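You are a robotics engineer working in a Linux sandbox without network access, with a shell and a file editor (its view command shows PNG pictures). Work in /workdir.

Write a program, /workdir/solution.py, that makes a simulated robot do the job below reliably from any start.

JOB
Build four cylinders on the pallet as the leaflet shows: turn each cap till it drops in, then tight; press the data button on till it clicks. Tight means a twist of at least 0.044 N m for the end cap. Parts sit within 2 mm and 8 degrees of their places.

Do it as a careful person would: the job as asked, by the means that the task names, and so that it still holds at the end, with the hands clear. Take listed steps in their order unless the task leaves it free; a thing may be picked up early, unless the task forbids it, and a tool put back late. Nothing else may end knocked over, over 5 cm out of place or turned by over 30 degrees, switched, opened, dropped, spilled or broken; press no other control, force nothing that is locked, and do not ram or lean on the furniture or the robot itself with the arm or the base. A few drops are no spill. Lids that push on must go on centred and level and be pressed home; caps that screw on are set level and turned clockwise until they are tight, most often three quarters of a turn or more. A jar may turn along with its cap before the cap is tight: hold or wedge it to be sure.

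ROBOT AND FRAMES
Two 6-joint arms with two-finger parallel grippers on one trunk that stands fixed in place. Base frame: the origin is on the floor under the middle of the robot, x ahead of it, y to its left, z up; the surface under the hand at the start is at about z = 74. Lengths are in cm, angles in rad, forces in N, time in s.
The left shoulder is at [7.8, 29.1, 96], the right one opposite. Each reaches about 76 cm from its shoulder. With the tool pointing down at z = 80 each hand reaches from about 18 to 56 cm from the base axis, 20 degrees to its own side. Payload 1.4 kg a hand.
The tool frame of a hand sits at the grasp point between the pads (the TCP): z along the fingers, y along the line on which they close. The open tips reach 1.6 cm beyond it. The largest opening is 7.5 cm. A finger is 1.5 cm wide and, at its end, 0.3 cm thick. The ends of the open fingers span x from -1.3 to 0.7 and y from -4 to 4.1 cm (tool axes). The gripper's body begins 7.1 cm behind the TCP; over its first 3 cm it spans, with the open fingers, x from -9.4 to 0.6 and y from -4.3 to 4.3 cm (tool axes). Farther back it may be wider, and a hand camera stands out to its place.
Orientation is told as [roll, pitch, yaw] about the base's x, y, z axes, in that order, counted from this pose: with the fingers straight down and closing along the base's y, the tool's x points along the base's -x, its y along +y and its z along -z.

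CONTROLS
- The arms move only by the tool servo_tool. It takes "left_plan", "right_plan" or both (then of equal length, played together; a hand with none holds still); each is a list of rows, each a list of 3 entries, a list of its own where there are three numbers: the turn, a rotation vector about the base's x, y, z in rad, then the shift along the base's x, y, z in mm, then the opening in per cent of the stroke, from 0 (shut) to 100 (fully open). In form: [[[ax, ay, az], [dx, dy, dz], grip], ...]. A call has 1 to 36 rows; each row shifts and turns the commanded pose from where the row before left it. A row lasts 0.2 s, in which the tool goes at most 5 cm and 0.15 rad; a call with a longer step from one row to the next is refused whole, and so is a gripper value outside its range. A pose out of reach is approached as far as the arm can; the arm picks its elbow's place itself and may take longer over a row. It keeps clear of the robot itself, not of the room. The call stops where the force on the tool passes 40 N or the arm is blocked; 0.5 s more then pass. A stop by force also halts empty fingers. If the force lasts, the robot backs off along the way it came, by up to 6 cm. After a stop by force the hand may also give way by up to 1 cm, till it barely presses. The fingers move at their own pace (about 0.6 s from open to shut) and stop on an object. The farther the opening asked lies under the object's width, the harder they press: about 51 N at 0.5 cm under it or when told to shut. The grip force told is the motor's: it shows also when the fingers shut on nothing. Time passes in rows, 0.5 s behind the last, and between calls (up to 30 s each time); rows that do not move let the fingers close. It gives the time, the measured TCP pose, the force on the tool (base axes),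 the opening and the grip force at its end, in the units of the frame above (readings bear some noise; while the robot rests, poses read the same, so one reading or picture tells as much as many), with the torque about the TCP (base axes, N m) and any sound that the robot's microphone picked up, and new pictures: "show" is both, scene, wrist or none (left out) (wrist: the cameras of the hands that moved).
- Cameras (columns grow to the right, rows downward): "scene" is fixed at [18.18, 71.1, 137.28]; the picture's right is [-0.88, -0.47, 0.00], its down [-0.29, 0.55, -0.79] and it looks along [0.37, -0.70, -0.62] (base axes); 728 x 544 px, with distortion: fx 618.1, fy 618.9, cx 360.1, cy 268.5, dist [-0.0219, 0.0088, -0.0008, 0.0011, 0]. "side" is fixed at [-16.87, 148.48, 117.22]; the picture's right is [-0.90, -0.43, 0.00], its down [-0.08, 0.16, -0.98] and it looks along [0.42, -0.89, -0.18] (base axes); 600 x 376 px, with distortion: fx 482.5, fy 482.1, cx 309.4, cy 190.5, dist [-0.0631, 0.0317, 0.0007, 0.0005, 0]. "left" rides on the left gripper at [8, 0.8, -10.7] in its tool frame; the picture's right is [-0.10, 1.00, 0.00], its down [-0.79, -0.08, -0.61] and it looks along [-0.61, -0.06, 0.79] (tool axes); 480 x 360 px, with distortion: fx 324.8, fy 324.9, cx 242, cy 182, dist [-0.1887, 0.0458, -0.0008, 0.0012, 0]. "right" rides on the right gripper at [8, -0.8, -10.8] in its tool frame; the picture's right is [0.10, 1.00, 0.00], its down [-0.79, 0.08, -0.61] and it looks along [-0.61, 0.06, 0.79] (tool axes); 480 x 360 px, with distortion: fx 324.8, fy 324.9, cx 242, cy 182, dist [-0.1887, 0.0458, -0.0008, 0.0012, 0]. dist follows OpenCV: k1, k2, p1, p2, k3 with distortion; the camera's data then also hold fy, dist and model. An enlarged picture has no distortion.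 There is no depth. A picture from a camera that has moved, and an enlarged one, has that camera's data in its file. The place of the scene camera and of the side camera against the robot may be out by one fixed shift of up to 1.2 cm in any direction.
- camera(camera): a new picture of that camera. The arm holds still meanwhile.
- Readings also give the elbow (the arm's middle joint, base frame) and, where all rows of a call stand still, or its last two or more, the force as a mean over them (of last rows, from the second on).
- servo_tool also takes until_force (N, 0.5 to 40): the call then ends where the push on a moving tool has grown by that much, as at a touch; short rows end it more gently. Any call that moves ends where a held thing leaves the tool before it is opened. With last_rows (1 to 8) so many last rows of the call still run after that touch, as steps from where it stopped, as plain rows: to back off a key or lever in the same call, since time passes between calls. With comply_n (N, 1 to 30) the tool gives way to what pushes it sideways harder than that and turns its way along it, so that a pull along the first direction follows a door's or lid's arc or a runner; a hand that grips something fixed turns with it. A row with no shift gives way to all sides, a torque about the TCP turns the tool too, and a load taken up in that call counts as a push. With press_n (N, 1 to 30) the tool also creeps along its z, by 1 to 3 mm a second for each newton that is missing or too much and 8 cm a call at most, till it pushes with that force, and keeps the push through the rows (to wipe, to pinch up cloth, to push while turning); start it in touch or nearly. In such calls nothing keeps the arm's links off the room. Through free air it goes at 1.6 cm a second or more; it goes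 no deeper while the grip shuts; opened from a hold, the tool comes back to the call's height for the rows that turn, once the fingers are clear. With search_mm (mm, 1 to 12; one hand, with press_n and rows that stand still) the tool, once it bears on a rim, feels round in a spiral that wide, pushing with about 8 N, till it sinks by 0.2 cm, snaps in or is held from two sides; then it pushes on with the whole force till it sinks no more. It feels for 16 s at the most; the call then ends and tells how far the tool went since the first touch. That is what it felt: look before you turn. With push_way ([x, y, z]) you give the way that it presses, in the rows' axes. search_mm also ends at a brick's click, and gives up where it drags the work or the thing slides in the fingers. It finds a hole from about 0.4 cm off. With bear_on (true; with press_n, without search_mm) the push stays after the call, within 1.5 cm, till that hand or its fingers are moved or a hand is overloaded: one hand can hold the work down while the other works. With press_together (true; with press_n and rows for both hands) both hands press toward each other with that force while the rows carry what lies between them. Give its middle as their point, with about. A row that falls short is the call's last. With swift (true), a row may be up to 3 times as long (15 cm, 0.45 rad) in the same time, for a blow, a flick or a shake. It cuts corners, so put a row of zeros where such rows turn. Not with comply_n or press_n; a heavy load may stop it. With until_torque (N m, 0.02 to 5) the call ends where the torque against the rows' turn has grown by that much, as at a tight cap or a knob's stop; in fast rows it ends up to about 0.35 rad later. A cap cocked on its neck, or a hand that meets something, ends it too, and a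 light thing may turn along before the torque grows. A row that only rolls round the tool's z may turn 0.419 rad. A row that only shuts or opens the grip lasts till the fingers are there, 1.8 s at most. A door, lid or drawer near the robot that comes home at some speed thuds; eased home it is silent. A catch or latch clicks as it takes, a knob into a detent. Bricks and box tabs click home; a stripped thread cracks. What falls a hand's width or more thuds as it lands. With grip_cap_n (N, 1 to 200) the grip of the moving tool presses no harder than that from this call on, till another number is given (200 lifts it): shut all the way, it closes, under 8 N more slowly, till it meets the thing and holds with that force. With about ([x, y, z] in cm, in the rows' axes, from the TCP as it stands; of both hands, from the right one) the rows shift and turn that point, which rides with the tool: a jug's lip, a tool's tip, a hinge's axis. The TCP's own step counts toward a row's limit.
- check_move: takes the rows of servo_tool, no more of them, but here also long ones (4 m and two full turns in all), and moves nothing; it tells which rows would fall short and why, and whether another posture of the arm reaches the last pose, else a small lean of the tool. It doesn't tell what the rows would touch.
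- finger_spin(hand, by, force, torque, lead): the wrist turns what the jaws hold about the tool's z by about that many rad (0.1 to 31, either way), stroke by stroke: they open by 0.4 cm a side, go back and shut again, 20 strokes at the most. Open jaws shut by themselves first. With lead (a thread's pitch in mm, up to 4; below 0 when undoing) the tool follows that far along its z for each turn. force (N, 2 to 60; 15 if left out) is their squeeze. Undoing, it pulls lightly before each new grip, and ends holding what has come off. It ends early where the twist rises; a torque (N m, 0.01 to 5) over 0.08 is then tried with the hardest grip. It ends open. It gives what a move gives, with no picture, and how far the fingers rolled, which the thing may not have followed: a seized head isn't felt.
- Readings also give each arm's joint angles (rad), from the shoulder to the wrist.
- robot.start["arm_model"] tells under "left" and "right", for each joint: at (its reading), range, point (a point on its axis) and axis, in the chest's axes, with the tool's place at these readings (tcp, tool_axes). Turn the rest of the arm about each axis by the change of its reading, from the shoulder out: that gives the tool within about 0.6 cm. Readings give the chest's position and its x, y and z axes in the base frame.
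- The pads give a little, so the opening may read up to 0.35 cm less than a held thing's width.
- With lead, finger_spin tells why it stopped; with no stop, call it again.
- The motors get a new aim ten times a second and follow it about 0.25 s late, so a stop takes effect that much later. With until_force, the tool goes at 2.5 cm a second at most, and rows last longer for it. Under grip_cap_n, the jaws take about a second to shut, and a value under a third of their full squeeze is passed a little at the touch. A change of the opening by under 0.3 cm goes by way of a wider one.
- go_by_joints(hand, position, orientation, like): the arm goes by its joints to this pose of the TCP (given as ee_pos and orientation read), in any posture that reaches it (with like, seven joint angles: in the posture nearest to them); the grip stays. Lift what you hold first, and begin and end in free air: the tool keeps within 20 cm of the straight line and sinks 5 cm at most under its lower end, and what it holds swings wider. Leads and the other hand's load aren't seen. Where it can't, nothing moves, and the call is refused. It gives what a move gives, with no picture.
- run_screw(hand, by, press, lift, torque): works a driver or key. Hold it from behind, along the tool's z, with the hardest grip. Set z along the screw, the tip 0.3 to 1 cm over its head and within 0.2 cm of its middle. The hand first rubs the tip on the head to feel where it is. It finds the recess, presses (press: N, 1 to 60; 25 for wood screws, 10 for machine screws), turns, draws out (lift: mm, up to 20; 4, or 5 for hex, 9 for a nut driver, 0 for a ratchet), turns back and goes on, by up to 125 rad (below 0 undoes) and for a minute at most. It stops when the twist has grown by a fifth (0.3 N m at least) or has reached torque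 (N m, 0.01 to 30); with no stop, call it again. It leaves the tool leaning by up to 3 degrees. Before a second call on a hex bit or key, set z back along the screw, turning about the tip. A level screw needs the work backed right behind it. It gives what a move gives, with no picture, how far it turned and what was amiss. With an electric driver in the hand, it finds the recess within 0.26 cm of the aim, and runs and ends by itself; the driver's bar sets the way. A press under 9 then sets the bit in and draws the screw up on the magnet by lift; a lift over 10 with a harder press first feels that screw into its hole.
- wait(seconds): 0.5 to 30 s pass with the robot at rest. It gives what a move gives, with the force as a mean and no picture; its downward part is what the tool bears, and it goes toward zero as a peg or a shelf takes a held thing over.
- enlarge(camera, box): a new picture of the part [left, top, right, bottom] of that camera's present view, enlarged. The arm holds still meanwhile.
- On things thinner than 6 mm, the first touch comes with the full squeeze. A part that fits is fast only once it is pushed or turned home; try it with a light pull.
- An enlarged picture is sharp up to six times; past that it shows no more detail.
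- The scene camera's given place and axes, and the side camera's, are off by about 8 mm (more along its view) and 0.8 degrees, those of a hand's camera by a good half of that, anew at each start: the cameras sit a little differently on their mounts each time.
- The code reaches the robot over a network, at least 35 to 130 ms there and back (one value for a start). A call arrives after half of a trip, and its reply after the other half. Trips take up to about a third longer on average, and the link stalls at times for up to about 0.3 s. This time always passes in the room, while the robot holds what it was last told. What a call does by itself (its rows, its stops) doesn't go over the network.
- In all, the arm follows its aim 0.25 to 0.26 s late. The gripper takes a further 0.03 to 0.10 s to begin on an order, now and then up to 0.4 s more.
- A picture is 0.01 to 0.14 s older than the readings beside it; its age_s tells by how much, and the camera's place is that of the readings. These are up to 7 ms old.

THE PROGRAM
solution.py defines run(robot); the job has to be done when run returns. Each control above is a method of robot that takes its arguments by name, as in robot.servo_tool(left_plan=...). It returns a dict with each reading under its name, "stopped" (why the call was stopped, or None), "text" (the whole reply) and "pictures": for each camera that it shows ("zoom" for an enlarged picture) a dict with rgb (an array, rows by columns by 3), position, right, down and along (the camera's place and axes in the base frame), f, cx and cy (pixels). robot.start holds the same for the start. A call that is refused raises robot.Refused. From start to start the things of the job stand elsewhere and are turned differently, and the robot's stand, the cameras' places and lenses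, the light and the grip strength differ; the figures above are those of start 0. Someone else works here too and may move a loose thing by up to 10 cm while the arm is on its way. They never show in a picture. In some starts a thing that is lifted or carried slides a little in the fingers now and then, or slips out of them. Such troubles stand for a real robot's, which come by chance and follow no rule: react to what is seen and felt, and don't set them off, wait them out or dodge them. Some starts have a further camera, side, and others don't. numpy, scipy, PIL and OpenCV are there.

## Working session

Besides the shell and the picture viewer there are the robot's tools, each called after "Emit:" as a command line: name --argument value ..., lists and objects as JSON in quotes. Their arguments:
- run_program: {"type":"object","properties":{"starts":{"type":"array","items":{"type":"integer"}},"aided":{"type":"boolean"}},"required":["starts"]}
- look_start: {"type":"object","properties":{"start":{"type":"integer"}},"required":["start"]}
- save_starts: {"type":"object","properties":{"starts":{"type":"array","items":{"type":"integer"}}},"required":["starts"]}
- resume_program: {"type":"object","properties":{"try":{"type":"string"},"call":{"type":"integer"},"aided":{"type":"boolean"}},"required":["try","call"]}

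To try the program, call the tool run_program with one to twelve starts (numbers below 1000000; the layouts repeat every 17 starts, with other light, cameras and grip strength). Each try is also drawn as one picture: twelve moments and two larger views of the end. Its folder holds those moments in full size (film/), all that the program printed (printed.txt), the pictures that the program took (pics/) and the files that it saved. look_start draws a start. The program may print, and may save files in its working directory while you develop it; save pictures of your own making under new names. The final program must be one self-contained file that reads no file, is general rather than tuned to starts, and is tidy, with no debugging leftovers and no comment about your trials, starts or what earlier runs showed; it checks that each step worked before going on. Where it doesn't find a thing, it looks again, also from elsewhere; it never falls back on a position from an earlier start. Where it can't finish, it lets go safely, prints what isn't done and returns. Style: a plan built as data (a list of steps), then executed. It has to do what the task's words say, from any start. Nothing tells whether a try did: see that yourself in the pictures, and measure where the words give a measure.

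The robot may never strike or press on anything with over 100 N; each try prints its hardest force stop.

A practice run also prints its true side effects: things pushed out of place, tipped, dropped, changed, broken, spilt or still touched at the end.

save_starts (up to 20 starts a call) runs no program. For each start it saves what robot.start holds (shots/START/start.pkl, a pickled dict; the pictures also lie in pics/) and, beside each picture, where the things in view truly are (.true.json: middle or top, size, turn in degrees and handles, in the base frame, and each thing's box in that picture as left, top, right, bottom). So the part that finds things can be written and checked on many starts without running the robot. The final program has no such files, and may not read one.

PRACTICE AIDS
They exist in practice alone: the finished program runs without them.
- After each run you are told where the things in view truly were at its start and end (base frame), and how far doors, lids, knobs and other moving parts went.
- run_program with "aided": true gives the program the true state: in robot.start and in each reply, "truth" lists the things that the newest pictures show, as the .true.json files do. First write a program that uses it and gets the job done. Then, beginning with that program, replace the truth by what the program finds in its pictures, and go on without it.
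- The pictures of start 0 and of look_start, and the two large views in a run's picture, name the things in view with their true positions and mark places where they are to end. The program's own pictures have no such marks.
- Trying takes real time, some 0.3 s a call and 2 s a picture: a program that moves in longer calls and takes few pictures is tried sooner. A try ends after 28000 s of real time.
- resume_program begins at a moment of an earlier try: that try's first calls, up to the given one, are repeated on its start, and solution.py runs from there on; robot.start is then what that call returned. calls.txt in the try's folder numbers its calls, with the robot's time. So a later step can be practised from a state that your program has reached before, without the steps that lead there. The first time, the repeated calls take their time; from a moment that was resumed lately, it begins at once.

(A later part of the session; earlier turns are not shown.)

```bash
cd /workdir; sed -n '/^\[1000 /,/^\[1003 /p' runs/040_start17/log.txt | grep -v fit | cut -c1-330; sed -n '/^\[1098 /,/^\[1099 /p' runs/040_start17/log.txt | grep -v fit | cut -c1-330; for s in 27 28 31 33 29; do grep -B1 "pressed 1[47]" runs/040_start$s/log.txt | grep -v "pressed\|^--" | cut -c1-150 | awk 'NR%3==1'; done; grep -h "blocked" runs/0[34]*/log.txt | grep -v "pressed\|turned" | cut -c1-170 | awk 'NR%8==1' | head -20
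```

```text
[1000 1018s]   level l q [0.562,0.972,0.0,1.117,0.323,2.037,0.515] skew [-1.88,2.51,0.15] sag -0.92 P
[1000 1018s] inspect end cap [0.12,0.01,0.0] [-0.2,-0.48] 0.86 81 barrel 60.9,3.3 z78.7 y170 t0 cap 60.9,3.3 z80.0 y-24 t0
[1001 1025s]     l 25 d [-7.27,3.54,-10.9] w [0.15,0.33,-0.04] -> [60.69,2.74,83.43] F [0.0,-0.8,-1.0] T [-0.03,-0.11,0.06] g 2.01 0.1  stops so far: 1 | stopped in row 25 (left hand): the arm was blocked (hand on something outside); the commanded pose is now the measured one
[1001 1025s] pressed 14.0 [0.29,0.11,0.57] [0.0, -0.8, -1.0] stops so far: 1 | stopped in row 25 (left hand): the arm was blocked (hand on something outside); the commanded pose is now the measured one
[1002 1029s]     l 16 d [-8.32,4.05,-10.85] w [0.12,0.41,-0.33] -> [60.62,2.73,83.44] F [-0.8,0.0,-1.2] T [-0.04,-0.12,-0.01] g 2.01 0.1 {'until_torque': 0.0704} stops so far: 2 | stopped in row 16 (left hand): the arm was blocked (hand on something outside); the commanded pose is now the measured one
[1002 1029s] turned 16.78 [0.22,-0.14,0.58] [-0.8, 0.0, -1.2] [-0.04, -0.12, -0.01] barrel 60.9,3.3 z78.7 y170 t0 cap 60.9,3.3 z80.0 y-37 t0 stopped in row 16 (left hand): the arm was blocked (hand on something outside); the commanded pose is now the measured one
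[1003 1031s]     l 5 d [-0.0,0.0,2.5] w [0.0,0.0,-0.0] -> [59.59,3.24,83.93] F [-2.3,1.2,-2.0] T [0.02,-0.08,0.06] g 2.01 0.0  stops so far: 2
[1098 1234s]     l 26 d [-7.53,3.58,-11.95] w [0.14,0.35,-0.02] -> [59.7,2.72,82.05] F [-5.4,4.3,15.7] T [0.0,-0.21,0.09] g 1.98 0.1  stops so far: 22
[1098 1234s] pressed 14.0 [-0.55,0.1,-0.72] [-5.4, 4.3, 15.7] stops so far: 22
[1099 1236s]     l 4 d [-0.4,0.91,-0.15] w [-0.07,0.05,-0.27] -> [61.05,2.48,83.57] F [1.0,-0.7,-0.8] T [-0.06,-0.05,-0.01] g 1.98 0.1 {'until_torque': 0.0704} stops so far: 23 | stopped in row 4 (left hand): the arm was blocked (hand on something outside); the commanded pose is now the measured one
[809 858s]     l 10 d [-2.24,1.11,-4.57] w [0.06,0.09,-0.01] -> [41.2,5.51,81.93] F [-1.3,0.8,17.2] T [-0.01,0.03,-0.05] g 1.94 0.1  stops so far: 1, 
[1025 1113s]     r 12 d [-2.68,-2.07,-5.51] w [-0.09,0.13,-0.0] -> [42.84,-5.14,82.0] F [0.0,0.1,15.3] T [-0.06,0.0,0.01] g 1.94 0.1  stops so far: 1,
[1130 1252s]     r 13 d [-2.21,-2.09,-6.03] w [-0.09,0.09,0.0] -> [34.49,4.99,82.22] F [-0.5,-1.2,14.7] T [-0.1,0.02,0.01] g 1.94 0.0  stops so far: 1
[1193 1343s]     r 11 d [-2.35,-1.51,-4.65] w [-0.06,0.1,0.01] -> [36.35,-6.04,82.06] F [2.2,2.3,14.7] T [-0.11,0.1,-0.01] g 2.0 0.1  stops so far: 1,
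[1079 1065s]     l 11 d [-2.69,0.49,-5.27] w [0.04,0.12,-0.0] -> [51.0,17.27,81.79] F [-4.4,0.9,15.3] T [-0.03,-0.13,0.05] g 1.97 0.1  
[1108 1122s]     l 13 d [-2.52,1.17,-6.4] w [0.07,0.14,0.0] -> [51.05,17.29,81.73] F [0.7,-0.1,15.8] T [-0.04,-0.01,0.0] g 1.97 0.1  
[1206 1251s]     l 14 d [-2.27,1.63,-6.49] w [0.1,0.13,0.0] -> [48.78,6.55,81.8] F [0.7,0.0,15.0] T [0.04,0.01,0.01] g 1.94 0.2  
[1262 1325s]     l 11 d [-2.43,0.9,-4.96] w [0.07,0.13,-0.0] -> [44.57,18.91,81.73] F [-4.1,0.8,15.7] T [-0.01,-0.1,0.05] g 1.97 0.0  
[1400 1524s]     r 15 d [-1.96,-2.61,-7.01] w [-0.1,0.18,0.01] -> [42.55,6.96,81.87] F [-4.5,-4.7,15.4] T [0.17,-0.11,0.06] g 1.97 0.4  
[1425 1564s]     r 17 d [-2.08,-2.55,-8.27] w [-0.12,0.15,0.01] -> [43.0,6.89,81.57] F [-1.6,-1.5,18.2] T [0.1,-0.12,0.02] g 1.94 0.1  
[812 776s]     l 13 d [-3.64,-0.18,-5.83] w [0.02,0.16,-0.01] -> [54.37,27.21,81.99] F [3.4,-0.4,15.0] T [-0.02,0.12,-0.06] g 2.05 0.0  
[909 924s]     l 13 d [-3.47,0.88,-6.0] w [0.05,0.16,-0.01] -> [53.88,15.89,82.07] F [3.9,-0.8,15.5] T [0.05,0.15,0.01] g 1.94 0.1  
[938 977s]     l 14 d [-3.46,1.13,-6.68] w [0.05,0.17,0.0] -> [54.03,15.79,82.02] F [0.4,-0.3,14.5] T [-0.03,0.09,-0.04] g 1.94 0.2  
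[1032 1086s]     l 11 d [-3.27,0.07,-4.19] w [0.01,0.14,-0.01] -> [47.43,27.68,81.99] F [1.6,0.1,14.8] T [0.01,0.08,-0.03] g 1.98 0.1  
[1061 1140s]     l 12 d [-3.67,0.18,-5.25] w [-0.02,0.15,-0.0] -> [47.48,27.55,81.93] F [-2.8,-0.3,14.3] T [0.01,0.08,-0.02] g 1.98 0.2  
[1155 1258s]     l 13 d [-3.46,1.66,-5.6] w [0.01,0.15,0.01] -> [47.18,15.89,82.02] F [-1.8,0.6,13.7] T [0.0,0.05,-0.05] g 2.05 0.1  
[647 713s]     r 16 d [-3.53,-2.63,-7.49] w [-0.11,0.18,-0.0] -> [52.03,-1.44,82.05] F [0.9,0.6,15.6] T [0.02,0.06,-0.01] g 1.99 0.2  
[776 872s]     r 13 d [-2.87,-1.32,-6.09] w [-0.05,0.14,-0.01] -> [52.46,-12.25,81.91] F [1.7,-0.1,13.1] T [-0.05,0.12,0.07] g 1.96 0.1  
[859 975s]     r 13 d [-2.45,-2.33,-5.73] w [-0.08,0.11,-0.0] -> [45.29,-1.3,81.96] F [-6.0,-2.7,14.3] T [-0.09,-0.09,0.0] g 1.99 0.5  
[887 1011s]     l 18 d [-5.51,3.05,-7.93] w [0.14,0.22,-0.01] -> [53.58,0.66,82.19] F [2.4,-1.2,11.9] T [0.05,0.07,0.02] g 1.94 0.1  stops so far: 1, 
[966 1135s]     r 16 d [-4.16,-1.82,-7.55] w [-0.11,0.16,0.0] -> [53.78,-8.65,81.93] F [4.7,1.9,15.6] T [-0.08,0.11,-0.05] g 2.02 0.0  stops so far: 1
[568 570s]     l 16 d [5.32,22.67,14.27] w [-0.3,-0.4,0.42] -> [20.83,-0.34,86.86] F [0.6,0.0,-1.1] T [0.04,0.01,0.02] g 7.46 0.0  stops so far: 1 | stopped in row 4 (lef
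[1017 1058s]     l 26 d [-7.6,3.47,-12.04] w [0.14,0.36,-0.02] -> [60.74,2.67,83.32] F [-0.4,0.5,0.1] T [-0.02,-0.13,0.08] g 2.01 0.2  stops so far: 5 | stopped in row 26
[1049 1128s]     l 34 d [-11.01,5.46,-15.03] w [0.19,0.5,-0.03] -> [60.07,2.76,82.93] F [-0.7,0.7,0.0] T [-0.02,-0.05,0.03] g 2.01 0.0  stops so far: 13 | stopped in row 
[1090 1218s]     l 25 d [-7.5,3.36,-11.66] w [0.14,0.34,-0.02] -> [60.71,2.81,83.26] F [-0.8,0.1,0.5] T [-0.04,-0.16,0.04] g 1.98 0.0  stops so far: 21 | stopped in row 2
[1123 1294s]     l 21 d [-11.57,5.83,-13.5] w [0.15,0.55,-0.33] -> [59.93,2.9,83.06] F [-4.7,2.5,-0.2] T [-0.05,-0.08,0.0] g 1.98 0.0 {'until_torque': 0.0704} stops so fa
[1167 1380s]     l 16 d [-8.35,4.15,-10.59] w [0.12,0.41,-0.34] -> [60.79,2.67,83.38] F [-2.1,1.8,-1.0] T [-0.03,-0.09,0.06] g 2.01 0.1 {'until_torque': 0.0704} stops so 
[1199 1453s]     l 21 d [-11.72,5.11,-13.26] w [0.14,0.54,-0.35] -> [60.26,3.76,82.53] F [-4.6,3.2,0.9] T [-0.06,-0.12,0.0] g 2.01 0.0 {'until_torque': 0.0704} stops so f
[1250 1548s]     l 29 d [-9.09,4.21,-13.42] w [0.16,0.42,-0.04] -> [60.72,2.32,83.31] F [1.3,-0.5,-0.2] T [-0.04,-0.07,0.07] g 2.05 0.1  stops so far: 53 | stopped in row
```

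```bash
cd /workdir; sed -n '/STEP 15/,$p' runs/040_start19/log.txt | grep -v " fit \|level" | cut -c1-200 | tail -52
```

```text
[769 826s]     r 29 d [15.7,15.54,5.73] w [0.01,0.01,0.98] -> [60.22,-4.64,83.37] F [-1.4,0.1,-0.2] T [0.03,-0.01,-0.06] g 3.82 27.2  
[772 826s] grip [0.67,0.01,1.54] [-0.72,-0.02,-0.69] 3.82
[773 830s]     r 8 d [0.63,0.51,-1.23] w [0.06,-0.01,-0.0] -> [60.7,-3.84,82.01] F [-1.3,-0.4,0.6] T [-0.03,0.0,-0.03] g 3.82 27.0  
[775 830s] grip [0.7,0.0,1.5] [-0.72,-0.02,-0.69] 3.82
[775 830s] hover end cap [-0.35,0.38,0.24] [0.24,0.36] [0.0,0.0,0.0]
[776 832s]     r 6 d [0.34,-0.39,0.16] w [0.01,-0.0,-0.0] -> [61.19,-4.34,82.33] F [0.6,0.2,-0.2] T [-0.06,0.04,-0.07] g 3.82 27.4  
[778 832s] grip [0.68,0.01,1.54] [-0.72,-0.02,-0.69] 3.82
[778 832s] hover end cap [0.13,-0.12,0.61] [0.23,-0.5] [0.0,0.0,0.0]
[779 834s]     r 6 d [-0.13,0.14,-0.2] w [-0.01,-0.0,0.0] -> [61.16,-4.17,82.42] F [-1.2,0.4,0.6] T [0.02,0.0,0.05] g 3.82 27.5  
[781 834s] grip [0.68,0.01,1.53] [-0.72,-0.02,-0.69] 3.82
[781 834s] hover end cap [0.25,-0.15,0.72] [-0.13,-0.6] [0.0,0.0,0.0]
[782 836s]     r 7 d [-0.25,0.17,-0.32] w [-0.01,0.0,-0.0] -> [60.85,-3.99,81.96] F [-0.6,0.1,0.3] T [0.0,0.03,-0.02] g 3.82 27.0  
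[784 836s] grip [0.73,0.01,1.47] [-0.72,-0.02,-0.69] 3.82
[784 836s] hover end cap [-0.13,0.04,0.25] [-0.21,0.2] [0.0,0.0,0.0]
[785 838s]     r 1 d [0.0,0.0,-0.25] w [0.0,0.0,0.0] -> [60.9,-4.01,81.78] F [-8.2,-2.6,1.7] T [0.0,0.03,-0.04] g 3.82 27.2  
[786 839s]     r 4 d [0.0,0.0,0.0] w [0.0,0.0,0.0] -> [60.89,-3.96,81.7] F [-4.4,-1.4,0.7] T [0.03,0.0,0.04] g 4.83 0.0  
[786 839s] laid barrel 60.6,-3.4 z78.7 y116 t0 cap 60.7,-3.3 z80.3 y88 t6
[788 839s] inspect end cap [0.0,0.12,0.36] [-0.11,-6.1] 0.88 82 barrel 60.6,-3.4 z78.7 y116 t0 cap 60.7,-3.3 z80.3 y88 t6
[789 841s]     r 2 d [0.0,0.0,1.5] w [0.0,0.0,0.0] -> [60.62,-4.05,82.13] F [10.2,3.1,-1.5] T [-0.01,0.1,0.01] g 4.83 0.0  
[790 842s]     r 1 d [0.19,-0.2,0.42] w [-0.03,0.02,0.0] -> [61.14,-4.02,83.5] F [10.9,3.0,-0.6] T [0.05,0.08,0.08] g 6.24 0.0  
[792 843s]     r 5 d [-0.3,-0.23,-3.45] w [-0.0,0.03,-0.0] -> [60.69,-4.42,79.93] F [-5.6,-1.9,0.4] T [0.0,-0.02,-0.02] g 6.24 0.0  
[792 843s] grasp err [-0.11,-0.21,-0.18]
[793 845s]     r 7 d [0.11,0.21,0.38] w [0.0,0.0,-0.0] -> [60.95,-4.24,80.67] F [-1.6,0.6,1.1] T [-0.05,0.03,0.01] g 6.24 0.0  
[793 845s] grasp err [0.15,-0.03,0.56]
[794 846s]     r 2 d [0.0,0.0,-0.56] w [0.0,0.0,0.0] -> [60.88,-4.41,79.71] F [7.7,2.0,0.1] T [-0.05,0.09,-0.09] g 6.24 0.1  
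[794 846s] grasp err [0.08,-0.2,-0.4]
[795 848s]     r 8 d [-0.08,0.2,0.6] w [0.0,-0.0,0.0] -> [60.89,-4.03,80.74] F [-0.4,-0.4,1.6] T [-0.01,0.02,0.02] g 6.24 0.1  
[795 848s] grasp err [0.09,0.18,0.63]
[796 849s]     r 2 d [0.0,0.0,-0.6] w [0.0,0.0,0.0] -> [60.71,-4.11,79.75] F [-2.1,-0.5,0.0] T [0.01,0.05,-0.02] g 6.24 0.0  
[796 849s] grasp err [-0.09,0.1,-0.36]
[797 851s]     r 7 d [0.09,-0.1,0.56] w [0.0,-0.01,-0.0] -> [61.0,-4.04,80.58] F [-0.3,0.5,1.0] T [0.01,0.02,0.06] g 6.24 0.1  
[797 851s] TROUBLE the fingers did not get round the barrel
[798 853s]     r 3 d [0.0,0.0,0.0] w [0.0,0.0,0.0] -> [61.04,-4.07,80.59] F [0.8,0.0,0.7] T [-0.02,0.02,0.01] g 7.22 0.1  
[799 855s]     r 8 d [0.0,-0.0,5.0] w [-0.0,0.0,-0.0] -> [60.72,-4.14,84.22] F [4.9,1.6,-0.4] T [0.0,0.01,0.01] g 7.22 0.1  
[800 861s]     r 29 d [-33.1,-15.42,15.46] w [-0.42,0.14,-0.78] -> [27.92,-19.57,100.1] F [-3.0,-0.8,-3.3] T [0.06,-0.1,-0.09] g 7.5 0.0  
[804 861s] TROUBLE the end cap is out of reach
[805 864s]     r 3 d [0.0,0.0,0.0] w [0.0,0.0,0.0] -> [27.9,-19.52,100.11] F [0.3,-0.2,-1.0] T [0.04,0.01,-0.01] g 7.5 0.1  
[806 865s]     r 2 d [0.0,0.0,0.0] w [0.0,0.0,0.0] -> [27.9,-19.52,100.11] F [0.3,-0.3,-0.6] T [0.05,-0.02,0.03] g 7.5 0.1  
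[807 866s]     r 1 d [-0.28,-0.04,-0.9] w [-0.03,0.06,-0.01] -> [27.61,-19.61,99.46] F [-4.0,-2.6,-4.5] T [0.07,-0.1,-0.06] g 7.5 0.1  
[809 866s] TROUBLE the end cap is out of reach
[810 868s]     r 3 d [0.0,0.0,0.0] w [0.0,0.0,0.0] -> [27.62,-19.61,99.44] F [-0.8,-0.5,-0.9] T [0.04,-0.01,0.02] g 7.5 0.0  
[811 869s]     r 2 d [0.0,0.0,0.0] w [0.0,0.0,0.0] -> [27.62,-19.6,99.44] F [-0.9,-1.0,-1.0] T [0.0,-0.01,0.01] g 7.5 0.0  
[812 870s]     r 1 d [0.0,0.04,-0.15] w [0.0,0.01,0.0] -> [27.6,-19.55,99.41] F [-2.1,-0.5,-2.4] T [-0.03,0.01,0.03] g 7.5 0.0  
[814 870s] TROUBLE the end cap is out of reach
[814 870s] GAVE UP 15 end cap at pocket 1 the end cap is out of reach
[815 872s]     r 3 d [0.0,0.0,0.0] w [0.0,0.0,0.0] -> [27.61,-19.59,99.41] F [-0.4,-0.4,-0.3] T [0.02,-0.01,-0.01] g 7.5 0.0  
[816 872s]     r 2 d [0.0,0.0,0.0] w [0.0,0.0,0.0] -> [27.61,-19.59,99.41] F [-0.5,-0.5,-0.5] T [-0.01,-0.03,0.02] g 7.5 0.0  
[817 875s]     r 12 d [-5.4,-20.34,-0.13] w [-0.01,0.11,-0.75] -> [21.87,-40.08,99.18] F [-0.9,-0.2,-1.0] T [-0.06,0.0,-0.05] g 7.5 0.0  
[818 877s]     l 3 d [0.0,0.0,0.0] w [0.0,0.0,0.0] -> [22.08,39.79,99.46] F [-0.7,-0.9,-0.7] T [0.03,-0.01,0.05] g 3.04 0.1  
[819 878s]     l 2 d [0.0,0.0,0.0] w [0.0,0.0,0.0] -> [22.08,39.79,99.47] F [-0.1,-0.4,-0.4] T [0.03,-0.03,0.02] g 3.04 0.1  
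[820 878s]     l 1 d [0.13,0.14,-0.08] w [-0.0,0.01,-0.01] -> [22.11,39.94,99.27] F [-2.0,-2.9,-2.2] T [0.05,-0.06,0.1] g 3.04 0.0  
[820 878s] real 1470.71 cpu 112.83
```

```bash
cd /workdir; ls runs/040_start29 | head -20; cat runs/040_start29/printed.txt | head -20; for s in 17 19 21 24 25 26 27 28 29 31 32 33; do echo "== $s"; grep TROUBLE runs/040_start$s/log.txt | cut -c1-150 | head -8; done
```

```text
calls.txt
film
film.png
fits.pkl
log.txt
pics
printed.txt
snaps.pkl
solution.py
wide-bore barrel at pocket 1: the pallet is not where it was
narrow-bore barrel at pocket 3: the pallet has moved away
small piston at pocket 4: the small piston would not go in
end cap at pocket 1: the end cap is not seen on its place
end cap at pocket 4: the pallet is not where it was
end cap at pocket 4: the pallet is not where it was
end cap at pocket 4: the pallet is not where it was
end cap at pocket 4: the pallet is not where it was
end cap at pocket 4: the pallet is not where it was
[1223 1473s] GAVE UP 20 end cap at pocket 4 the pallet is not where it was
[1229 1484s] real 2384.36 cpu 238.76
== 17
[484 448s] TROUBLE the large piston would not go in
[611 562s] TROUBLE the large piston would not go in
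[1061 1157s] TROUBLE the end cap did not get tight
[1134 1315s] TROUBLE the end cap did not get tight
[1202 1455s] TROUBLE the end cap is not seen on its place
[1278 1616s] TROUBLE the end cap did not get tight
== 19
[797 851s] TROUBLE the fingers did not get round the barrel
[804 861s] TROUBLE the end cap is out of reach
[809 866s] TROUBLE the end cap is out of reach
[814 870s] TROUBLE the end cap is out of reach
== 21
[353 226s] TROUBLE no way was found to carry the narrow-bore barrel
[560 317s] TROUBLE no way was found to carry the narrow-bore barrel
[766 409s] TROUBLE no way was found to carry the narrow-bore barrel
[973 502s] TROUBLE no way was found to carry the narrow-bore barrel
== 24
[316 273s] TROUBLE the pallet is not where it was
[321 280s] TROUBLE no room was found to put the large piston down
[326 283s] TROUBLE no room was found to put the large piston down
[331 286s] TROUBLE no room was found to put the large piston down
== 25
[361 325s] TROUBLE the large piston is not where it was seen
[611 586s] TROUBLE the large piston would not go in
[826 835s] TROUBLE the spring is not seen on its place
[839 847s] TROUBLE the spring is not seen on its place
[849 861s] TROUBLE the spring is not seen on its place
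[859 876s] TROUBLE the spring is not seen on its place
== 26
[443 344s] TROUBLE the small piston is not where it was seen
[485 364s] TROUBLE no way was found to carry the small piston
[488 373s] TROUBLE no way was found to carry the small piston
[493 378s] TROUBLE no way was found to carry the small piston
== 27
[75 46s] TROUBLE the data button is not where it was seen
[478 476s] TROUBLE the large piston would not go in
[838 907s] TROUBLE the end cap is not where it was seen
[862 932s] TROUBLE the end cap is not where it was seen
[873 955s] TROUBLE the end cap is not where it was seen
== 28
[472 433s] TROUBLE the large piston is not seen in the fingers
[730 686s] TROUBLE the spring would not go in
[1323 1404s] TROUBLE the fingers did not get round the barrel
== 29
[146 128s] TROUBLE the pallet is not where it was
[235 227s] TROUBLE the pallet has moved away
[543 561s] TROUBLE the small piston would not go in
[871 981s] TROUBLE the end cap is not seen on its place
[1033 1236s] TROUBLE the pallet is not where it was
[1127 1355s] TROUBLE the pallet is not where it was
[1159 1394s] TROUBLE the pallet is not where it was
[1191 1434s] TROUBLE the pallet is not where it was
== 31
[245 192s] TROUBLE the narrow-bore barrel is not where it was seen
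[256 205s] TROUBLE the narrow-bore barrel is not where it was seen
[268 220s] TROUBLE the narrow-bore barrel is not where it was seen
[412 349s] TROUBLE the small piston is not where it was seen
== 32
[297 187s] TROUBLE the data button is not seen on its place
[306 198s] TROUBLE the data button is not seen on its place
[315 210s] TROUBLE the data button is not seen on its place
[324 222s] TROUBLE the data button is not seen on its place
== 33
[171 145s] TROUBLE the narrow-bore barrel is not where it was seen
[580 630s] TROUBLE the end cap is not where it was seen
[888 1019s] TROUBLE the end cap is not where it was seen
[922 1059s] TROUBLE the end cap is not where it was seen
[946 1105s] TROUBLE the end cap is not where it was seen
[991 1144s] TROUBLE the end cap is not where it was seen
```

```bash
cd /workdir; grep -n "fit .* pallet\|STEP\|TROUBLE\|stopped" runs/040_start29/log.txt | awk '/STEP|TROUBLE|stopped/{print substr($0,1,200);next} {split($0,a,"moved \\["); split(a[2],b,","); if (b[1]*b[1]+b[2]*b[2]>0.5) print substr($0,1,150)}' | sed 's/^[0-9]*://' | head -90
```

```text
[0 0s] STEP 0 find the pallet and the parts
[12 12s]   fit 12 pallet [48.25,-3.55,76.18] moved [0.7,2.05,-1.97] yaw 2.45 tilt [1.1,0.6] q 0.99 330
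[86 43s] STEP 1 data button on the pin
[119 86s] STEP 2 data button on the pin
[130 96s] STEP 3 wide-bore barrel at pocket 1
[146 128s] TROUBLE the pallet is not where it was
[153 136s]   fit 153 pallet [50.55,-6.83,79.65] moved [0.65,-0.68,-0.61] yaw 2.08 tilt [1.0,5.4] q 0.99 158
[219 204s] STEP 4 narrow-bore barrel at pocket 3
[235 227s] TROUBLE the pallet has moved away
[237 230s]     l 5 d [0.0,0.0,3.11] w [0.0,0.0,-0.0] -> [51.97,-9.41,83.0] F [4.4,-4.1,-0.6] T [0.05,0.03,-0.04] g 3.91 26.3  stops so far: 1, the hardest at 40 N | stopped in row 3 (left hand): t
[245 237s]   fit 245 pallet [56.2,-19.33,74.04] moved [0.81,-0.4,-0.22] yaw -34.44 tilt [1.4,-1.0] q 0.37 250
[294 302s] STEP 5 narrow-bore barrel at pocket 4
[322 337s] STEP 6 wide-bore barrel at pocket 2
[358 376s] STEP 7 large piston at pocket 1
[405 426s] STEP 8 small piston at pocket 3
[433 465s] STEP 9 small piston at pocket 4
[543 561s] TROUBLE the small piston would not go in
[595 626s] STEP 10 large piston at pocket 2
[653 678s] STEP 11 spring at pocket 1
[682 716s] STEP 12 spring at pocket 3
[740 777s] STEP 13 spring at pocket 4
[768 816s] STEP 14 spring at pocket 2
[796 852s] STEP 15 end cap at pocket 1
[864 969s] STEP 16 end cap at pocket 1
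[871 981s] TROUBLE the end cap is not seen on its place
[877 991s]   fit 877 pallet [51.84,-3.47,77.44] moved [1.12,-0.59,-0.71] yaw -1.01 tilt [-2.9,-3.4] q 0.87 324
[888 1012s]     l 5 d [0.24,0.35,0.44] w [-0.05,0.02,-0.28] -> [54.37,0.51,83.3] F [-4.0,2.5,0.8] T [-0.03,-0.11,0.0] g 1.94 0.0 {'until_torque': 0.0704} stops so far: 1, the hardest at 40 N | st
[888 1012s] turned 1.37 [0.29,-0.19,0.37] [-4.0, 2.5, 0.8] [-0.03, -0.11, 0.0] barrel 54.0,2.5 z78.7 y128 t0 stopped in row 3 (left hand): the torque grew by the amount asked; the commanded pose 
[896 1022s]     l 5 d [0.17,0.26,0.47] w [-0.05,0.03,-0.29] -> [54.34,0.47,83.43] F [-4.1,3.5,0.2] T [-0.01,-0.07,0.02] g 1.94 0.1 {'until_torque': 0.0704} stops so far: 1, the hardest at 40 N | 
[896 1022s] turned 1.25 [0.43,-0.13,0.52] [-4.1, 3.5, 0.2] [-0.01, -0.07, 0.02] barrel 54.0,2.5 z78.7 y127 t0 stopped in row 3 (left hand): the torque grew by the amount asked; the commanded pose
[899 1024s] STEP 17 end cap at pocket 3
[947 1094s] STEP 18 end cap at pocket 3
[967 1136s]     r 5 d [-0.39,0.31,0.05] w [-0.05,-0.02,-0.3] -> [54.08,-8.34,83.03] F [-4.7,-2.1,-0.1] T [0.06,-0.09,-0.06] g 2.02 0.1 {'until_torque': 0.0704} stops so far: 1, the hardest at 40 
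[967 1136s] turned 1.04 [0.35,-0.1,0.95] [-4.7, -2.1, -0.1] [0.06, -0.09, -0.06] barrel 53.8,-8.7 z78.7 y103 t0 cap 53.8,-8.7 z80.0 y111 t0 stopped in row 3 (right hand): the torque grew by the a
[975 1145s]     r 5 d [-0.18,0.08,0.07] w [-0.05,-0.02,-0.3] -> [54.03,-7.93,82.46] F [0.8,1.3,-1.1] T [0.0,-0.05,-0.06] g 2.02 0.1 {'until_torque': 0.0704} stops so far: 1, the hardest at 40 N |
[975 1145s] turned 1.52 [0.33,0.15,0.41] [0.8, 1.3, -1.1] [0.0, -0.05, -0.06] barrel 53.9,-8.6 z78.7 y100 t0 cap 53.9,-8.6 z80.0 y108 t0 stopped in row 3 (right hand): the torque grew by the amou
[978 1147s] STEP 19 end cap at pocket 4
[1033 1236s] TROUBLE the pallet is not where it was
[1041 1244s]   fit 1041 pallet [47.2,6.19,80.04] moved [-0.81,0.3,0.63] yaw 23.1 tilt [-0.9,7.6] q 0.26 399
[1042 1244s]   fit 1042 pallet [46.32,6.97,80.85] moved [-0.68,0.21,0.37] yaw 28.22 tilt [-3.8,4.2] q 0.23 405
[1042 1244s]   fit 1042 pallet [45.56,7.28,81.41] moved [-0.76,0.31,0.56] yaw 29.45 tilt [-3.9,2.8] q 0.32 402
[1111 1337s] STEP 20 end cap at pocket 4
[1127 1355s] TROUBLE the pallet is not where it was
[1141 1372s]   fit 1141 pallet [46.96,6.47,77.55] moved [0.58,-0.42,-0.6] yaw -1.28 tilt [0.7,1.3] q 0.27 409
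[1153 1378s]   fit 1153 pallet [48.76,-3.33,78.25] moved [0.63,0.78,-0.86] yaw -1.29 tilt [-0.2,0.0] q 0.59 405
[1156 1387s]   fit 1156 pallet [50.54,-6.25,77.39] moved [0.77,-0.32,-0.76] yaw -1.86 tilt [-0.8,2.5] q 0.46 341
[1159 1394s] TROUBLE the pallet is not where it was
[1164 1402s]   fit 1164 pallet [47.07,6.59,77.44] moved [0.62,-0.45,-0.71] yaw -1.05 tilt [0.6,0.4] q 0.29 409
[1174 1411s]   fit 1174 pallet [57.98,-9.61,77.43] moved [0.73,0.29,-0.72] yaw 37.78 tilt [-2.1,-0.2] q 0.2 324
[1183 1417s]   fit 1183 pallet [58.12,-5.66,78.17] moved [-0.14,-0.72,0.66] yaw 86.05 tilt [-4.2,1.8] q 0.21 414
[1185 1417s]   fit 1185 pallet [48.75,-3.37,78.3] moved [0.57,0.73,-0.83] yaw -1.27 tilt [0.1,0.1] q 0.58 405
[1191 1434s] TROUBLE the pallet is not where it was
[1199 1441s]   fit 1199 pallet [46.82,6.73,77.76] moved [0.92,-0.67,-1.0] yaw -1.23 tilt [-0.5,2.2] q 0.27 408
[1208 1450s]   fit 1208 pallet [54.34,-2.92,81.67] moved [-0.89,-0.34,0.53] yaw -89.32 tilt [-3.9,-2.5] q 0.31 404
[1217 1456s]   fit 1217 pallet [48.75,-3.35,78.31] moved [0.56,0.71,-0.82] yaw -1.29 tilt [0.2,0.1] q 0.59 405
[1218 1456s]   fit 1218 pallet [48.85,-3.05,77.83] moved [-0.14,-0.84,0.98] yaw -1.53 tilt [-0.0,1.9] q 0.55 404
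[1220 1465s]   fit 1220 pallet [50.49,-6.3,77.4] moved [0.73,-0.35,-0.75] yaw -2.37 tilt [-2.1,1.6] q 0.45 341
[1223 1473s] TROUBLE the pallet is not where it was
```

View /workdir/runs/040_start29/film.png

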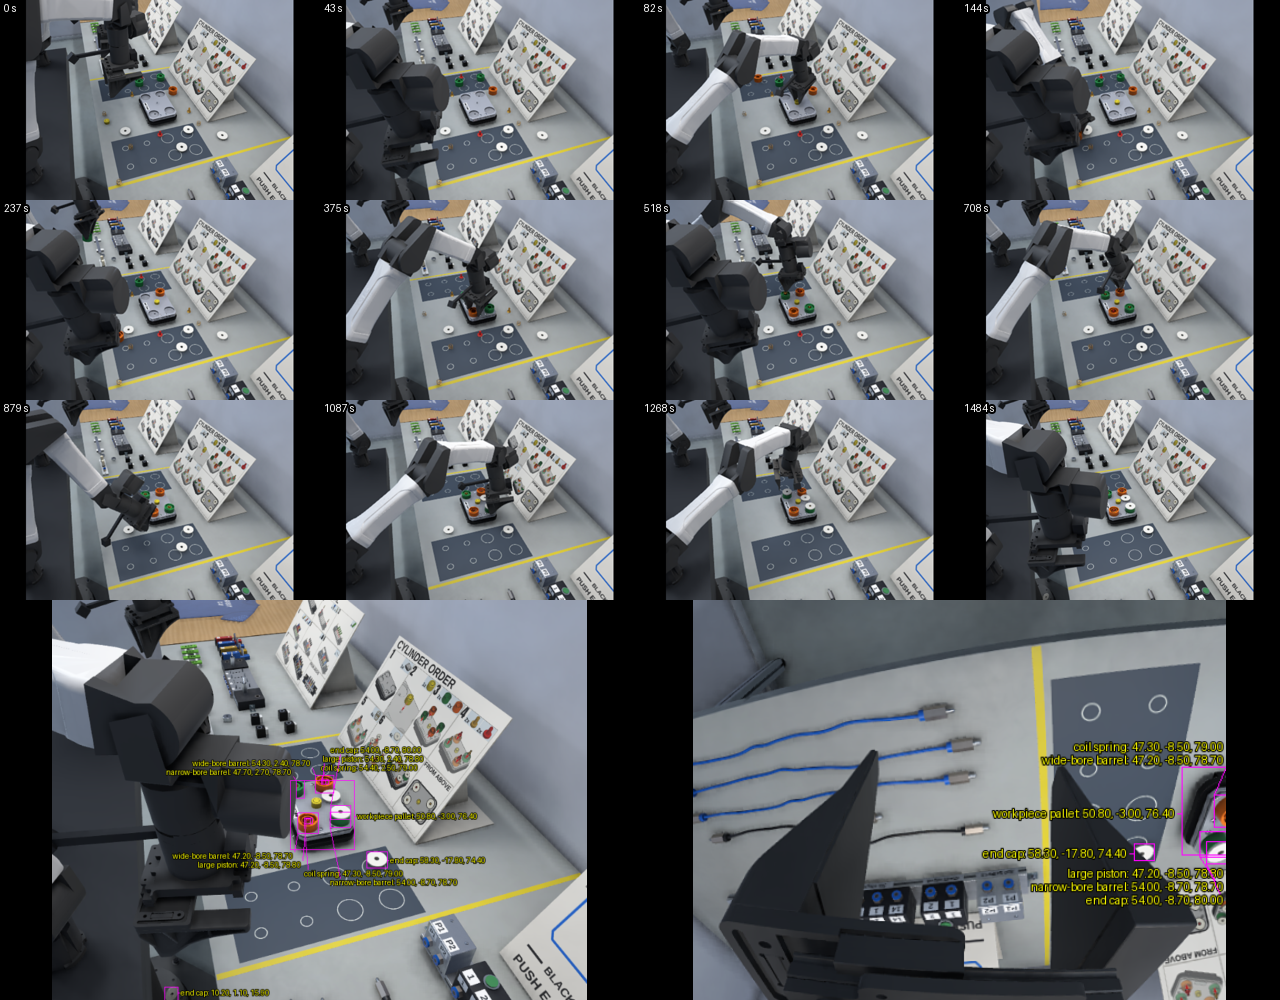

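```bash
cd /workdir; sed -n '/^\[81[0-9] /,/^\[864 /p' runs/040_start29/log.txt | grep -v " fit \|level" | cut -c1-170 | head -60; echo; sed -n '/^\[139 /,/^\[147 /p;/^\[229 /,/^\[238 /p' runs/040_start29/log.txt | cut -c1-170 | awk 'NR<14 || !/fit/ || NR%4==0'
```

```text
[810 881s]     r 5 d [1.61,0.65,-4.09] w [-0.0,0.01,-0.0] -> [41.28,-15.92,76.96] F [-2.7,0.6,3.2] T [-0.1,0.09,0.0] g 3.89 28.3  stops so far: 1, the hardest at 40 N
[811 882s]     r 2 d [0.31,0.22,-1.19] w [0.0,-0.01,0.0] -> [41.81,-15.63,76.02] F [-3.0,-0.5,1.3] T [0.01,-0.01,0.0] g 3.89 28.1  stops so far: 1, the hardest at 40 N
[812 883s]     r 4 d [0.0,0.0,0.0] w [0.0,0.0,0.0] -> [41.88,-15.56,76.01] F [-0.3,-0.1,0.8] T [-0.02,0.01,-0.01] g 4.9 0.1  stops so far: 1, the hardest at 40 N
[813 885s]     r 4 d [-1.6,-0.64,4.69] w [0.0,0.0,0.0] -> [40.35,-16.26,80.5] F [4.0,2.1,-5.0] T [0.03,-0.14,-0.02] g 4.9 0.0  stops so far: 1, the hardest at 40 N
[815 889s]     r 18 d [-18.11,-23.76,19.5] w [-0.15,0.49,-0.68] -> [22.13,-39.97,99.78] F [0.4,0.2,-1.3] T [-0.03,-0.03,-0.04] g 4.9 0.2  stops so far: 1, the hardest at 
[816 897s]     l 36 d [19.4,-54.81,-17.1] w [-0.03,-0.16,-0.7] -> [41.63,-15.25,84.45] F [5.2,-9.5,0.4] T [0.1,0.04,0.07] g 5.56 0.0  stops so far: 1, the hardest at 40 N
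[817 898s]     l 2 d [0.0,0.0,-2.16] w [0.02,0.06,0.0] -> [41.57,-15.04,81.88] F [-8.3,11.9,-1.1] T [-0.08,-0.01,-0.07] g 5.56 0.1  stops so far: 1, the hardest at 40 N
[819 901s]     l 4 d [-0.15,-3.37,1.2] w [-0.12,-0.05,-0.29] -> [41.45,-18.22,82.78] F [-8.3,12.1,-1.5] T [-0.09,-0.04,0.08] g 5.56 0.1  stops so far: 1, the hardest at 4
[821 902s]     l 4 d [-0.53,-0.22,-4.0] w [0.03,-0.02,-0.0] -> [40.98,-18.64,79.49] F [4.4,-6.2,-0.4] T [0.1,0.07,-0.04] g 5.56 0.1  stops so far: 1, the hardest at 40 N
[823 904s]     l 3 d [-0.0,0.16,-1.83] w [0.01,-0.0,-0.0] -> [40.93,-18.5,77.79] F [-6.9,9.8,1.5] T [-0.09,0.03,-0.07] g 5.56 0.0  stops so far: 1, the hardest at 40 N
[823 904s] grasp err [-0.08,0.03,0.15]
[824 905s]     l 1 d [0.0,0.0,-0.15] w [0.0,0.0,0.0] -> [40.94,-18.5,77.61] F [-0.9,3.1,1.1] T [-0.03,0.0,-0.01] g 5.56 0.1  stops so far: 1, the hardest at 40 N
[824 905s] grasp err [-0.07,0.03,-0.03]
[825 907s]     l 6 d [0.0,0.0,0.0] w [0.0,0.0,0.0] -> [40.97,-18.5,77.44] F [1.3,-1.4,1.0] T [0.02,0.09,-0.04] g 3.85 27.7 {'grip_cap_n': 30.0} stops so far: 1, the harde
[826 908s]     l 3 d [-0.39,0.31,2.45] w [0.0,0.0,0.0] -> [40.52,-18.03,79.2] F [2.7,-3.6,-0.7] T [-0.02,-0.03,-0.03] g 3.85 27.6  stops so far: 1, the hardest at 40 N
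[827 908s] grip [0.23,-0.01,1.42] [-0.39,0.0,-0.92] 3.85
[828 916s]     l 34 d [13.0,20.7,6.42] w [-0.0,0.0,0.95] -> [53.47,2.55,86.17] F [1.1,-1.4,0.1] T [0.03,0.02,-0.02] g 3.85 27.8  stops so far: 1, the hardest at 40 N
[830 918s]     l 2 d [-0.33,-1.86,-1.0] w [-0.06,0.04,0.01] -> [53.34,0.95,85.28] F [-9.1,7.3,-0.4] T [0.04,0.04,-0.05] g 3.85 26.9  stops so far: 1, the hardest at 40 N
[833 918s] grip [0.22,-0.02,1.45] [-0.39,0.0,-0.92] 3.85
[834 921s]     l 8 d [-0.43,-0.49,-1.79] w [-0.0,0.01,0.0] -> [52.89,0.33,83.78] F [0.3,0.5,1.0] T [0.0,0.02,-0.02] g 3.85 27.8  stops so far: 1, the hardest at 40 N
[836 921s] grip [0.22,-0.02,1.45] [-0.39,0.0,-0.92] 3.85
[836 921s] hover end cap [-0.02,-0.07,0.74] [0.01,0.14] [0.0,0.0,0.0]
[837 922s]     l 2 d [0.0,0.0,-0.74] w [0.0,0.0,0.0] -> [52.87,0.35,82.97] F [-5.1,3.1,2.1] T [-0.03,0.03,-0.03] g 3.85 27.6  stops so far: 1, the hardest at 40 N
[838 924s]     l 4 d [0.0,0.0,0.0] w [0.0,0.0,0.0] -> [52.8,0.39,82.68] F [2.5,-1.5,0.5] T [0.03,0.02,-0.02] g 4.86 0.0  stops so far: 1, the hardest at 40 N
[838 924s] laid barrel 53.4,2.5 z78.7 y125 t0
[840 924s] inspect end cap [0.02,-0.05,0.31] [0.88,5.7] 0.88 81 barrel 53.4,2.5 z78.7 y125 t0
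[841 926s]     l 2 d [0.0,0.0,1.5] w [0.0,0.0,0.0] -> [52.91,0.23,83.97] F [-3.4,1.9,0.6] T [-0.02,-0.01,-0.01] g 4.86 0.1  stops so far: 1, the hardest at 40 N
[842 926s]     l 1 d [0.06,0.19,0.18] w [0.0,-0.01,-0.04] -> [52.71,0.35,83.69] F [10.3,-6.5,-1.5] T [0.02,0.02,0.04] g 6.16 0.1  stops so far: 1, the hardest at 40 N
[844 928s]     l 3 d [0.28,0.08,-1.86] w [-0.01,-0.02,-0.0] -> [52.85,0.26,82.06] F [10.0,-6.3,-0.7] T [0.03,0.14,-0.1] g 6.16 0.0  stops so far: 1, the hardest at 40 N
[844 928s] grasp err [-0.19,-0.2,0.2]
[845 930s]     l 7 d [0.19,0.2,0.0] w [0.0,0.0,0.0] -> [53.44,0.62,82.72] F [0.3,0.1,0.8] T [-0.02,0.04,0.0] g 6.16 0.1  stops so far: 1, the hardest at 40 N
[845 930s] grasp err [0.4,0.16,0.86]
[846 932s]     l 8 d [-0.4,-0.16,-0.66] w [0.01,0.01,-0.0] -> [53.0,0.61,82.19] F [-3.2,1.8,0.0] T [0.02,0.01,-0.01] g 6.16 0.1  stops so far: 1, the hardest at 40 N
[846 932s] grasp err [-0.04,0.15,0.33]
[847 933s]     l 1 d [0.0,0.0,-0.33] w [0.0,0.0,0.0] -> [53.04,0.6,81.77] F [-2.2,2.3,0.6] T [-0.01,0.02,-0.02] g 6.16 0.1  stops so far: 1, the hardest at 40 N
[847 933s] grasp err [0.0,0.14,-0.09]
[848 936s]     l 4 d [0.0,0.0,0.0] w [0.0,0.0,0.0] -> [53.03,0.61,81.49] F [0.3,-0.2,0.3] T [0.02,0.02,-0.02] g 3.94 10.0 {'grip_cap_n': 8.0} stops so far: 1, the hardest
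[848 936s] pinched 3.94 barrel 53.4,2.5 z78.8 y125 t0
[849 937s]     l 2 d [0.0,0.0,0.0] w [0.0,0.0,0.0] -> [52.98,0.63,81.41] F [3.1,-2.0,0.4] T [0.05,0.02,-0.01] g 6.25 0.0  stops so far: 1, the hardest at 40 N
[850 938s]     l 3 d [0.0,0.0,2.6] w [0.0,0.0,0.0] -> [52.88,0.69,83.7] F [0.2,-0.2,-1.6] T [0.01,0.02,-0.03] g 6.25 0.1  stops so far: 1, the hardest at 40 N
[850 938s] unpinched barrel 53.4,2.5 z78.7 y125 t0
[851 942s]     l 17 d [0.43,0.2,0.56] w [-0.01,-0.01,-1.56] -> [55.18,0.03,86.67] F [-22.8,12.3,5.2] T [0.22,-0.21,0.15] g 6.25 0.0  stops so far: 1, the hardest at 40 N
[853 947s]     l 3 d [0.0,0.0,0.0] w [0.0,0.0,0.0] -> [54.78,0.32,87.22] F [-24.2,11.5,-8.3] T [0.01,0.05,-0.01] g 6.25 0.1  stops so far: 1, the hardest at 40 N
[855 951s]     l 7 d [-0.13,-0.0,-4.91] w [0.07,-0.05,0.01] -> [56.26,-0.56,85.41] F [11.1,-5.0,0.1] T [0.07,0.14,-0.02] g 6.25 0.1  stops so far: 1, the hardest at 40 N
[855 951s] grasp err [1.59,-0.82,3.08]
[856 954s]     l 12 d [-1.59,0.82,-2.88] w [0.06,0.08,0.0] -> [54.78,0.26,83.79] F [-0.7,0.9,4.3] T [0.14,0.2,-0.04] g 6.25 0.7  stops so far: 1, the hardest at 40 N
[856 954s] grasp err [0.11,-0.0,1.46]
[857 955s]     l 2 d [0.0,0.0,-0.6] w [0.0,0.0,0.0] -> [54.29,0.18,82.65] F [0.3,0.8,0.2] T [0.01,0.12,-0.02] g 6.25 0.5  stops so far: 1, the hardest at 40 N
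[857 955s] grasp err [-0.38,-0.08,0.32]
[858 957s]     l 7 d [0.38,0.08,-0.12] w [0.01,-0.01,0.01] -> [54.55,0.26,82.5] F [0.1,-0.8,1.8] T [0.03,0.13,-0.04] g 6.25 0.6  stops so far: 1, the hardest at 40 N
[858 957s] grasp err [-0.12,-0.0,0.17]
[859 963s]     l 4 d [0.0,0.0,0.0] w [0.0,0.0,0.0] -> [54.24,0.15,82.03] F [1.9,-1.5,1.3] T [0.01,0.13,-0.03] g 4.27 6.4 {'grip_cap_n': 8.0} stops so far: 1, the hardest 
[859 963s] pinched 4.27 barrel 54.0,2.5 z78.7 y129 t0
[860 964s]     l 2 d [0.0,0.0,0.0] w [0.0,0.0,0.0] -> [54.73,0.22,82.14] F [-3.6,1.6,0.3] T [0.01,0.02,0.02] g 6.16 0.0  stops so far: 1, the hardest at 40 N
[861 966s]     l 3 d [0.0,0.0,2.6] w [0.0,0.0,0.0] -> [55.07,0.08,84.92] F [-12.6,5.2,-1.2] T [-0.09,-0.04,-0.02] g 6.16 0.0  stops so far: 1, the hardest at 40 N
[861 966s] unpinched barrel 54.0,2.5 z78.7 y129 t0
[863 966s] inspect end cap [0.06,-0.01,-0.44] [-0.45,-0.16] 0.89 61 barrel 54.0,2.5 z78.7 y129 t0
[864 969s]     l 2 d [0.0,0.0,2.0] w [0.0,0.0,0.0] -> [55.16,0.05,87.34] F [1.7,-0.8,0.0] T [-0.02,0.0,-0.01] g 6.16 0.1  stops so far: 1, the hardest at 40 N

[139 116s]     l 6 d [0.0,0.0,0.0] w [0.0,0.0,0.0] -> [38.44,23.76,77.72] F [-0.4,0.0,1.1] T [-0.01,-0.05,0.01] g 3.91 30.0 {'grip_cap_n': 30.0} 
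[140 118s]     l 3 d [-0.3,0.4,2.45] w [0.0,0.0,0.0] -> [37.82,24.04,79.72] F [0.3,-0.2,-3.2] T [-0.05,-0.05,0.0] g 3.91 30.4  
[141 118s]   fit 141 wide-bore barrel [38.04,23.74,76.01] moved [-0.06,-0.08,0.01] tilt [0.8,-0.5] q 0.87 149
[141 118s] grip [0.21,-0.01,1.5] [-0.39,-0.01,-0.92] 3.91
[142 122s]     l 20 d [15.63,-21.18,5.86] w [-0.0,-0.02,0.4] -> [53.83,3.03,86.04] F [3.2,-2.1,1.1] T [0.02,0.07,-0.03] g 3.91 30.5  
[143 122s]   fit 143 pallet [50.12,-2.88,78.34] moved [-0.18,-0.03,0.19] yaw -1.75 tilt [0.2,-0.1] q 0.13 277
[143 122s]   fit 143 pallet [53.73,-1.03,77.9] moved [0.25,-0.1,-0.25] yaw -4.45 tilt [-2.2,-0.9] q 0.24 315
[143 122s]   fit 143 pallet [53.64,-1.04,77.9] moved [-0.09,-0.01,-0.0] yaw -3.61 tilt [-4.0,-0.6] q 0.26 314
[143 122s]   fit 143 pallet [53.62,-1.03,77.91] moved [-0.02,0.0,0.01] yaw -3.48 tilt [-4.2,-0.7] q 0.26 314
[143 122s]   fit 143 pallet [53.57,-0.94,78.2] moved [0.16,-0.11,0.05] yaw -4.93 tilt [-1.4,0.4] q 0.24 314
[143 122s]   fit 143 pallet [53.57,-0.94,78.2] moved [0.0,0.0,-0.0] yaw -5.14 tilt [-1.4,0.6] q 0.23 314
[143 122s]   fit 143 pallet [53.59,-0.93,78.22] moved [0.01,0.01,0.03] yaw -5.22 tilt [-1.0,0.9] q 0.23 314
[143 122s]   fit 143 pallet [53.38,-1.08,78.19] moved [0.31,-0.07,0.04] yaw -2.24 tilt [-0.3,1.4] q 0.22 316
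[143 122s]   fit 143 pallet [51.63,-1.16,78.51] moved [-0.3,0.18,0.36] yaw -0.18 tilt [-0.2,0.9] q 0.21 306
[144 125s]     l 3 d [0.0,0.0,0.0] w [0.0,0.0,0.0] -> [53.81,3.04,86.03] F [1.6,-0.8,0.5] T [0.03,-0.01,-0.01] g 3.91 30.5  
[145 125s]   fit 145 pallet [50.05,-2.98,78.15] moved [-0.25,-0.12,-0.0] yaw -1.24 tilt [-0.0,0.1] q 0.15 280
[145 125s]   fit 145 pallet [55.11,-1.26,77.96] moved [0.23,-0.22,-0.19] yaw 2.47 tilt [-2.6,-0.2] q 0.32 294
[145 125s]   fit 145 pallet [54.98,-1.17,77.88] moved [0.02,-0.01,-0.02] yaw 4.65 tilt [-2.0,1.5] q 0.36 294
[145 125s]   fit 145 pallet [51.38,-8.79,78.02] moved [0.01,-0.03,-0.02] yaw -0.34 tilt [0.2,0.3] q 0.34 327
[146 128s]     l 3 d [0.0,0.0,0.0] w [0.0,0.0,0.0] -> [53.81,3.04,86.02] F [1.4,-0.6,0.4] T [0.02,-0.01,-0.04] g 3.91 30.0  
[146 128s] TROUBLE the pallet is not where it was
[147 129s]     l 3 d [0.0,0.0,0.0] w [0.0,0.0,0.0] -> [53.8,3.04,86.01] F [1.4,-0.7,0.2] T [0.03,0.01,0.0] g 3.91 30.9  
[229 218s]     l 3 d [-0.62,0.14,2.42] w [0.0,0.0,0.0] -> [58.49,18.22,80.06] F [2.8,-1.8,-1.4] T [-0.02,-0.02,0.03] g 3.91 25.9  
[230 218s] grip [0.59,-0.01,1.41] [-0.49,-0.01,-0.87] 3.91
[231 224s]     l 29 d [-5.3,-28.62,6.05] w [0.0,0.01,-0.49] -> [53.4,-10.54,87.36] F [-5.8,5.2,-0.6] T [-0.09,-0.04,-0.03] g 3.91 26.0  
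[232 225s]     l 2 d [-0.14,0.15,-1.24] w [0.02,0.02,-0.0] -> [53.86,-10.88,87.51] F [-2.5,1.7,0.2] T [-0.07,-0.11,-0.03] g 3.91 25.4  
[233 225s]   fit 233 pallet [51.81,-6.57,78.19] moved [-0.05,-0.0,0.06] yaw -0.11 tilt [-2.2,0.6] q 0.31 142
[233 225s]   fit 233 pallet [51.62,-6.77,78.17] moved [-0.31,-0.12,0.02] yaw 2.93 tilt [-2.1,-0.3] q 0.24 144
[233 225s]   fit 233 pallet [51.23,-8.28,77.38] moved [-0.03,-0.17,-0.27] yaw 10.87 tilt [-6.8,0.4] q 0.3 160
[234 227s]     l 3 d [0.0,0.0,0.0] w [0.0,0.0,0.0] -> [52.72,-9.91,85.31] F [-12.3,10.3,-2.0] T [-0.05,-0.06,0.01] g 3.91 26.3  
[235 227s]   fit 235 pallet [50.98,-6.59,78.53] moved [-0.05,0.2,0.38] yaw 1.43 tilt [0.0,-0.0] q 0.93 195
[235 227s]   level l q [0.702,1.18,0.0,0.567,0.798,1.548,-0.002] skew [-1.03,7.83,0.14] sag -1.9 P
[235 227s] TROUBLE the pallet has moved away
[236 229s]     l 3 d [0.0,0.0,0.0] w [0.0,0.0,0.0] -> [52.72,-9.91,85.29] F [-17.2,14.6,-3.4] T [-0.07,-0.07,0.0] g 3.91 26.1  
[237 230s]     l 5 d [0.0,0.0,3.11] w [0.0,0.0,-0.0] -> [51.97,-9.41,83.0] F [4.4,-4.1,-0.6] T [0.05,0.03,-0.04] g 3.91 26.3  stops so far: 1, the hardest at 40 N | stopp
[238 237s]     l 32 d [-24.35,28.98,18.9] w [0.07,0.08,0.26] -> [27.72,19.34,102.5] F [-1.4,0.0,-1.9] T [-0.02,-0.02,-0.04] g 3.91 26.1  stops so far: 1, the hardest at 4
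```

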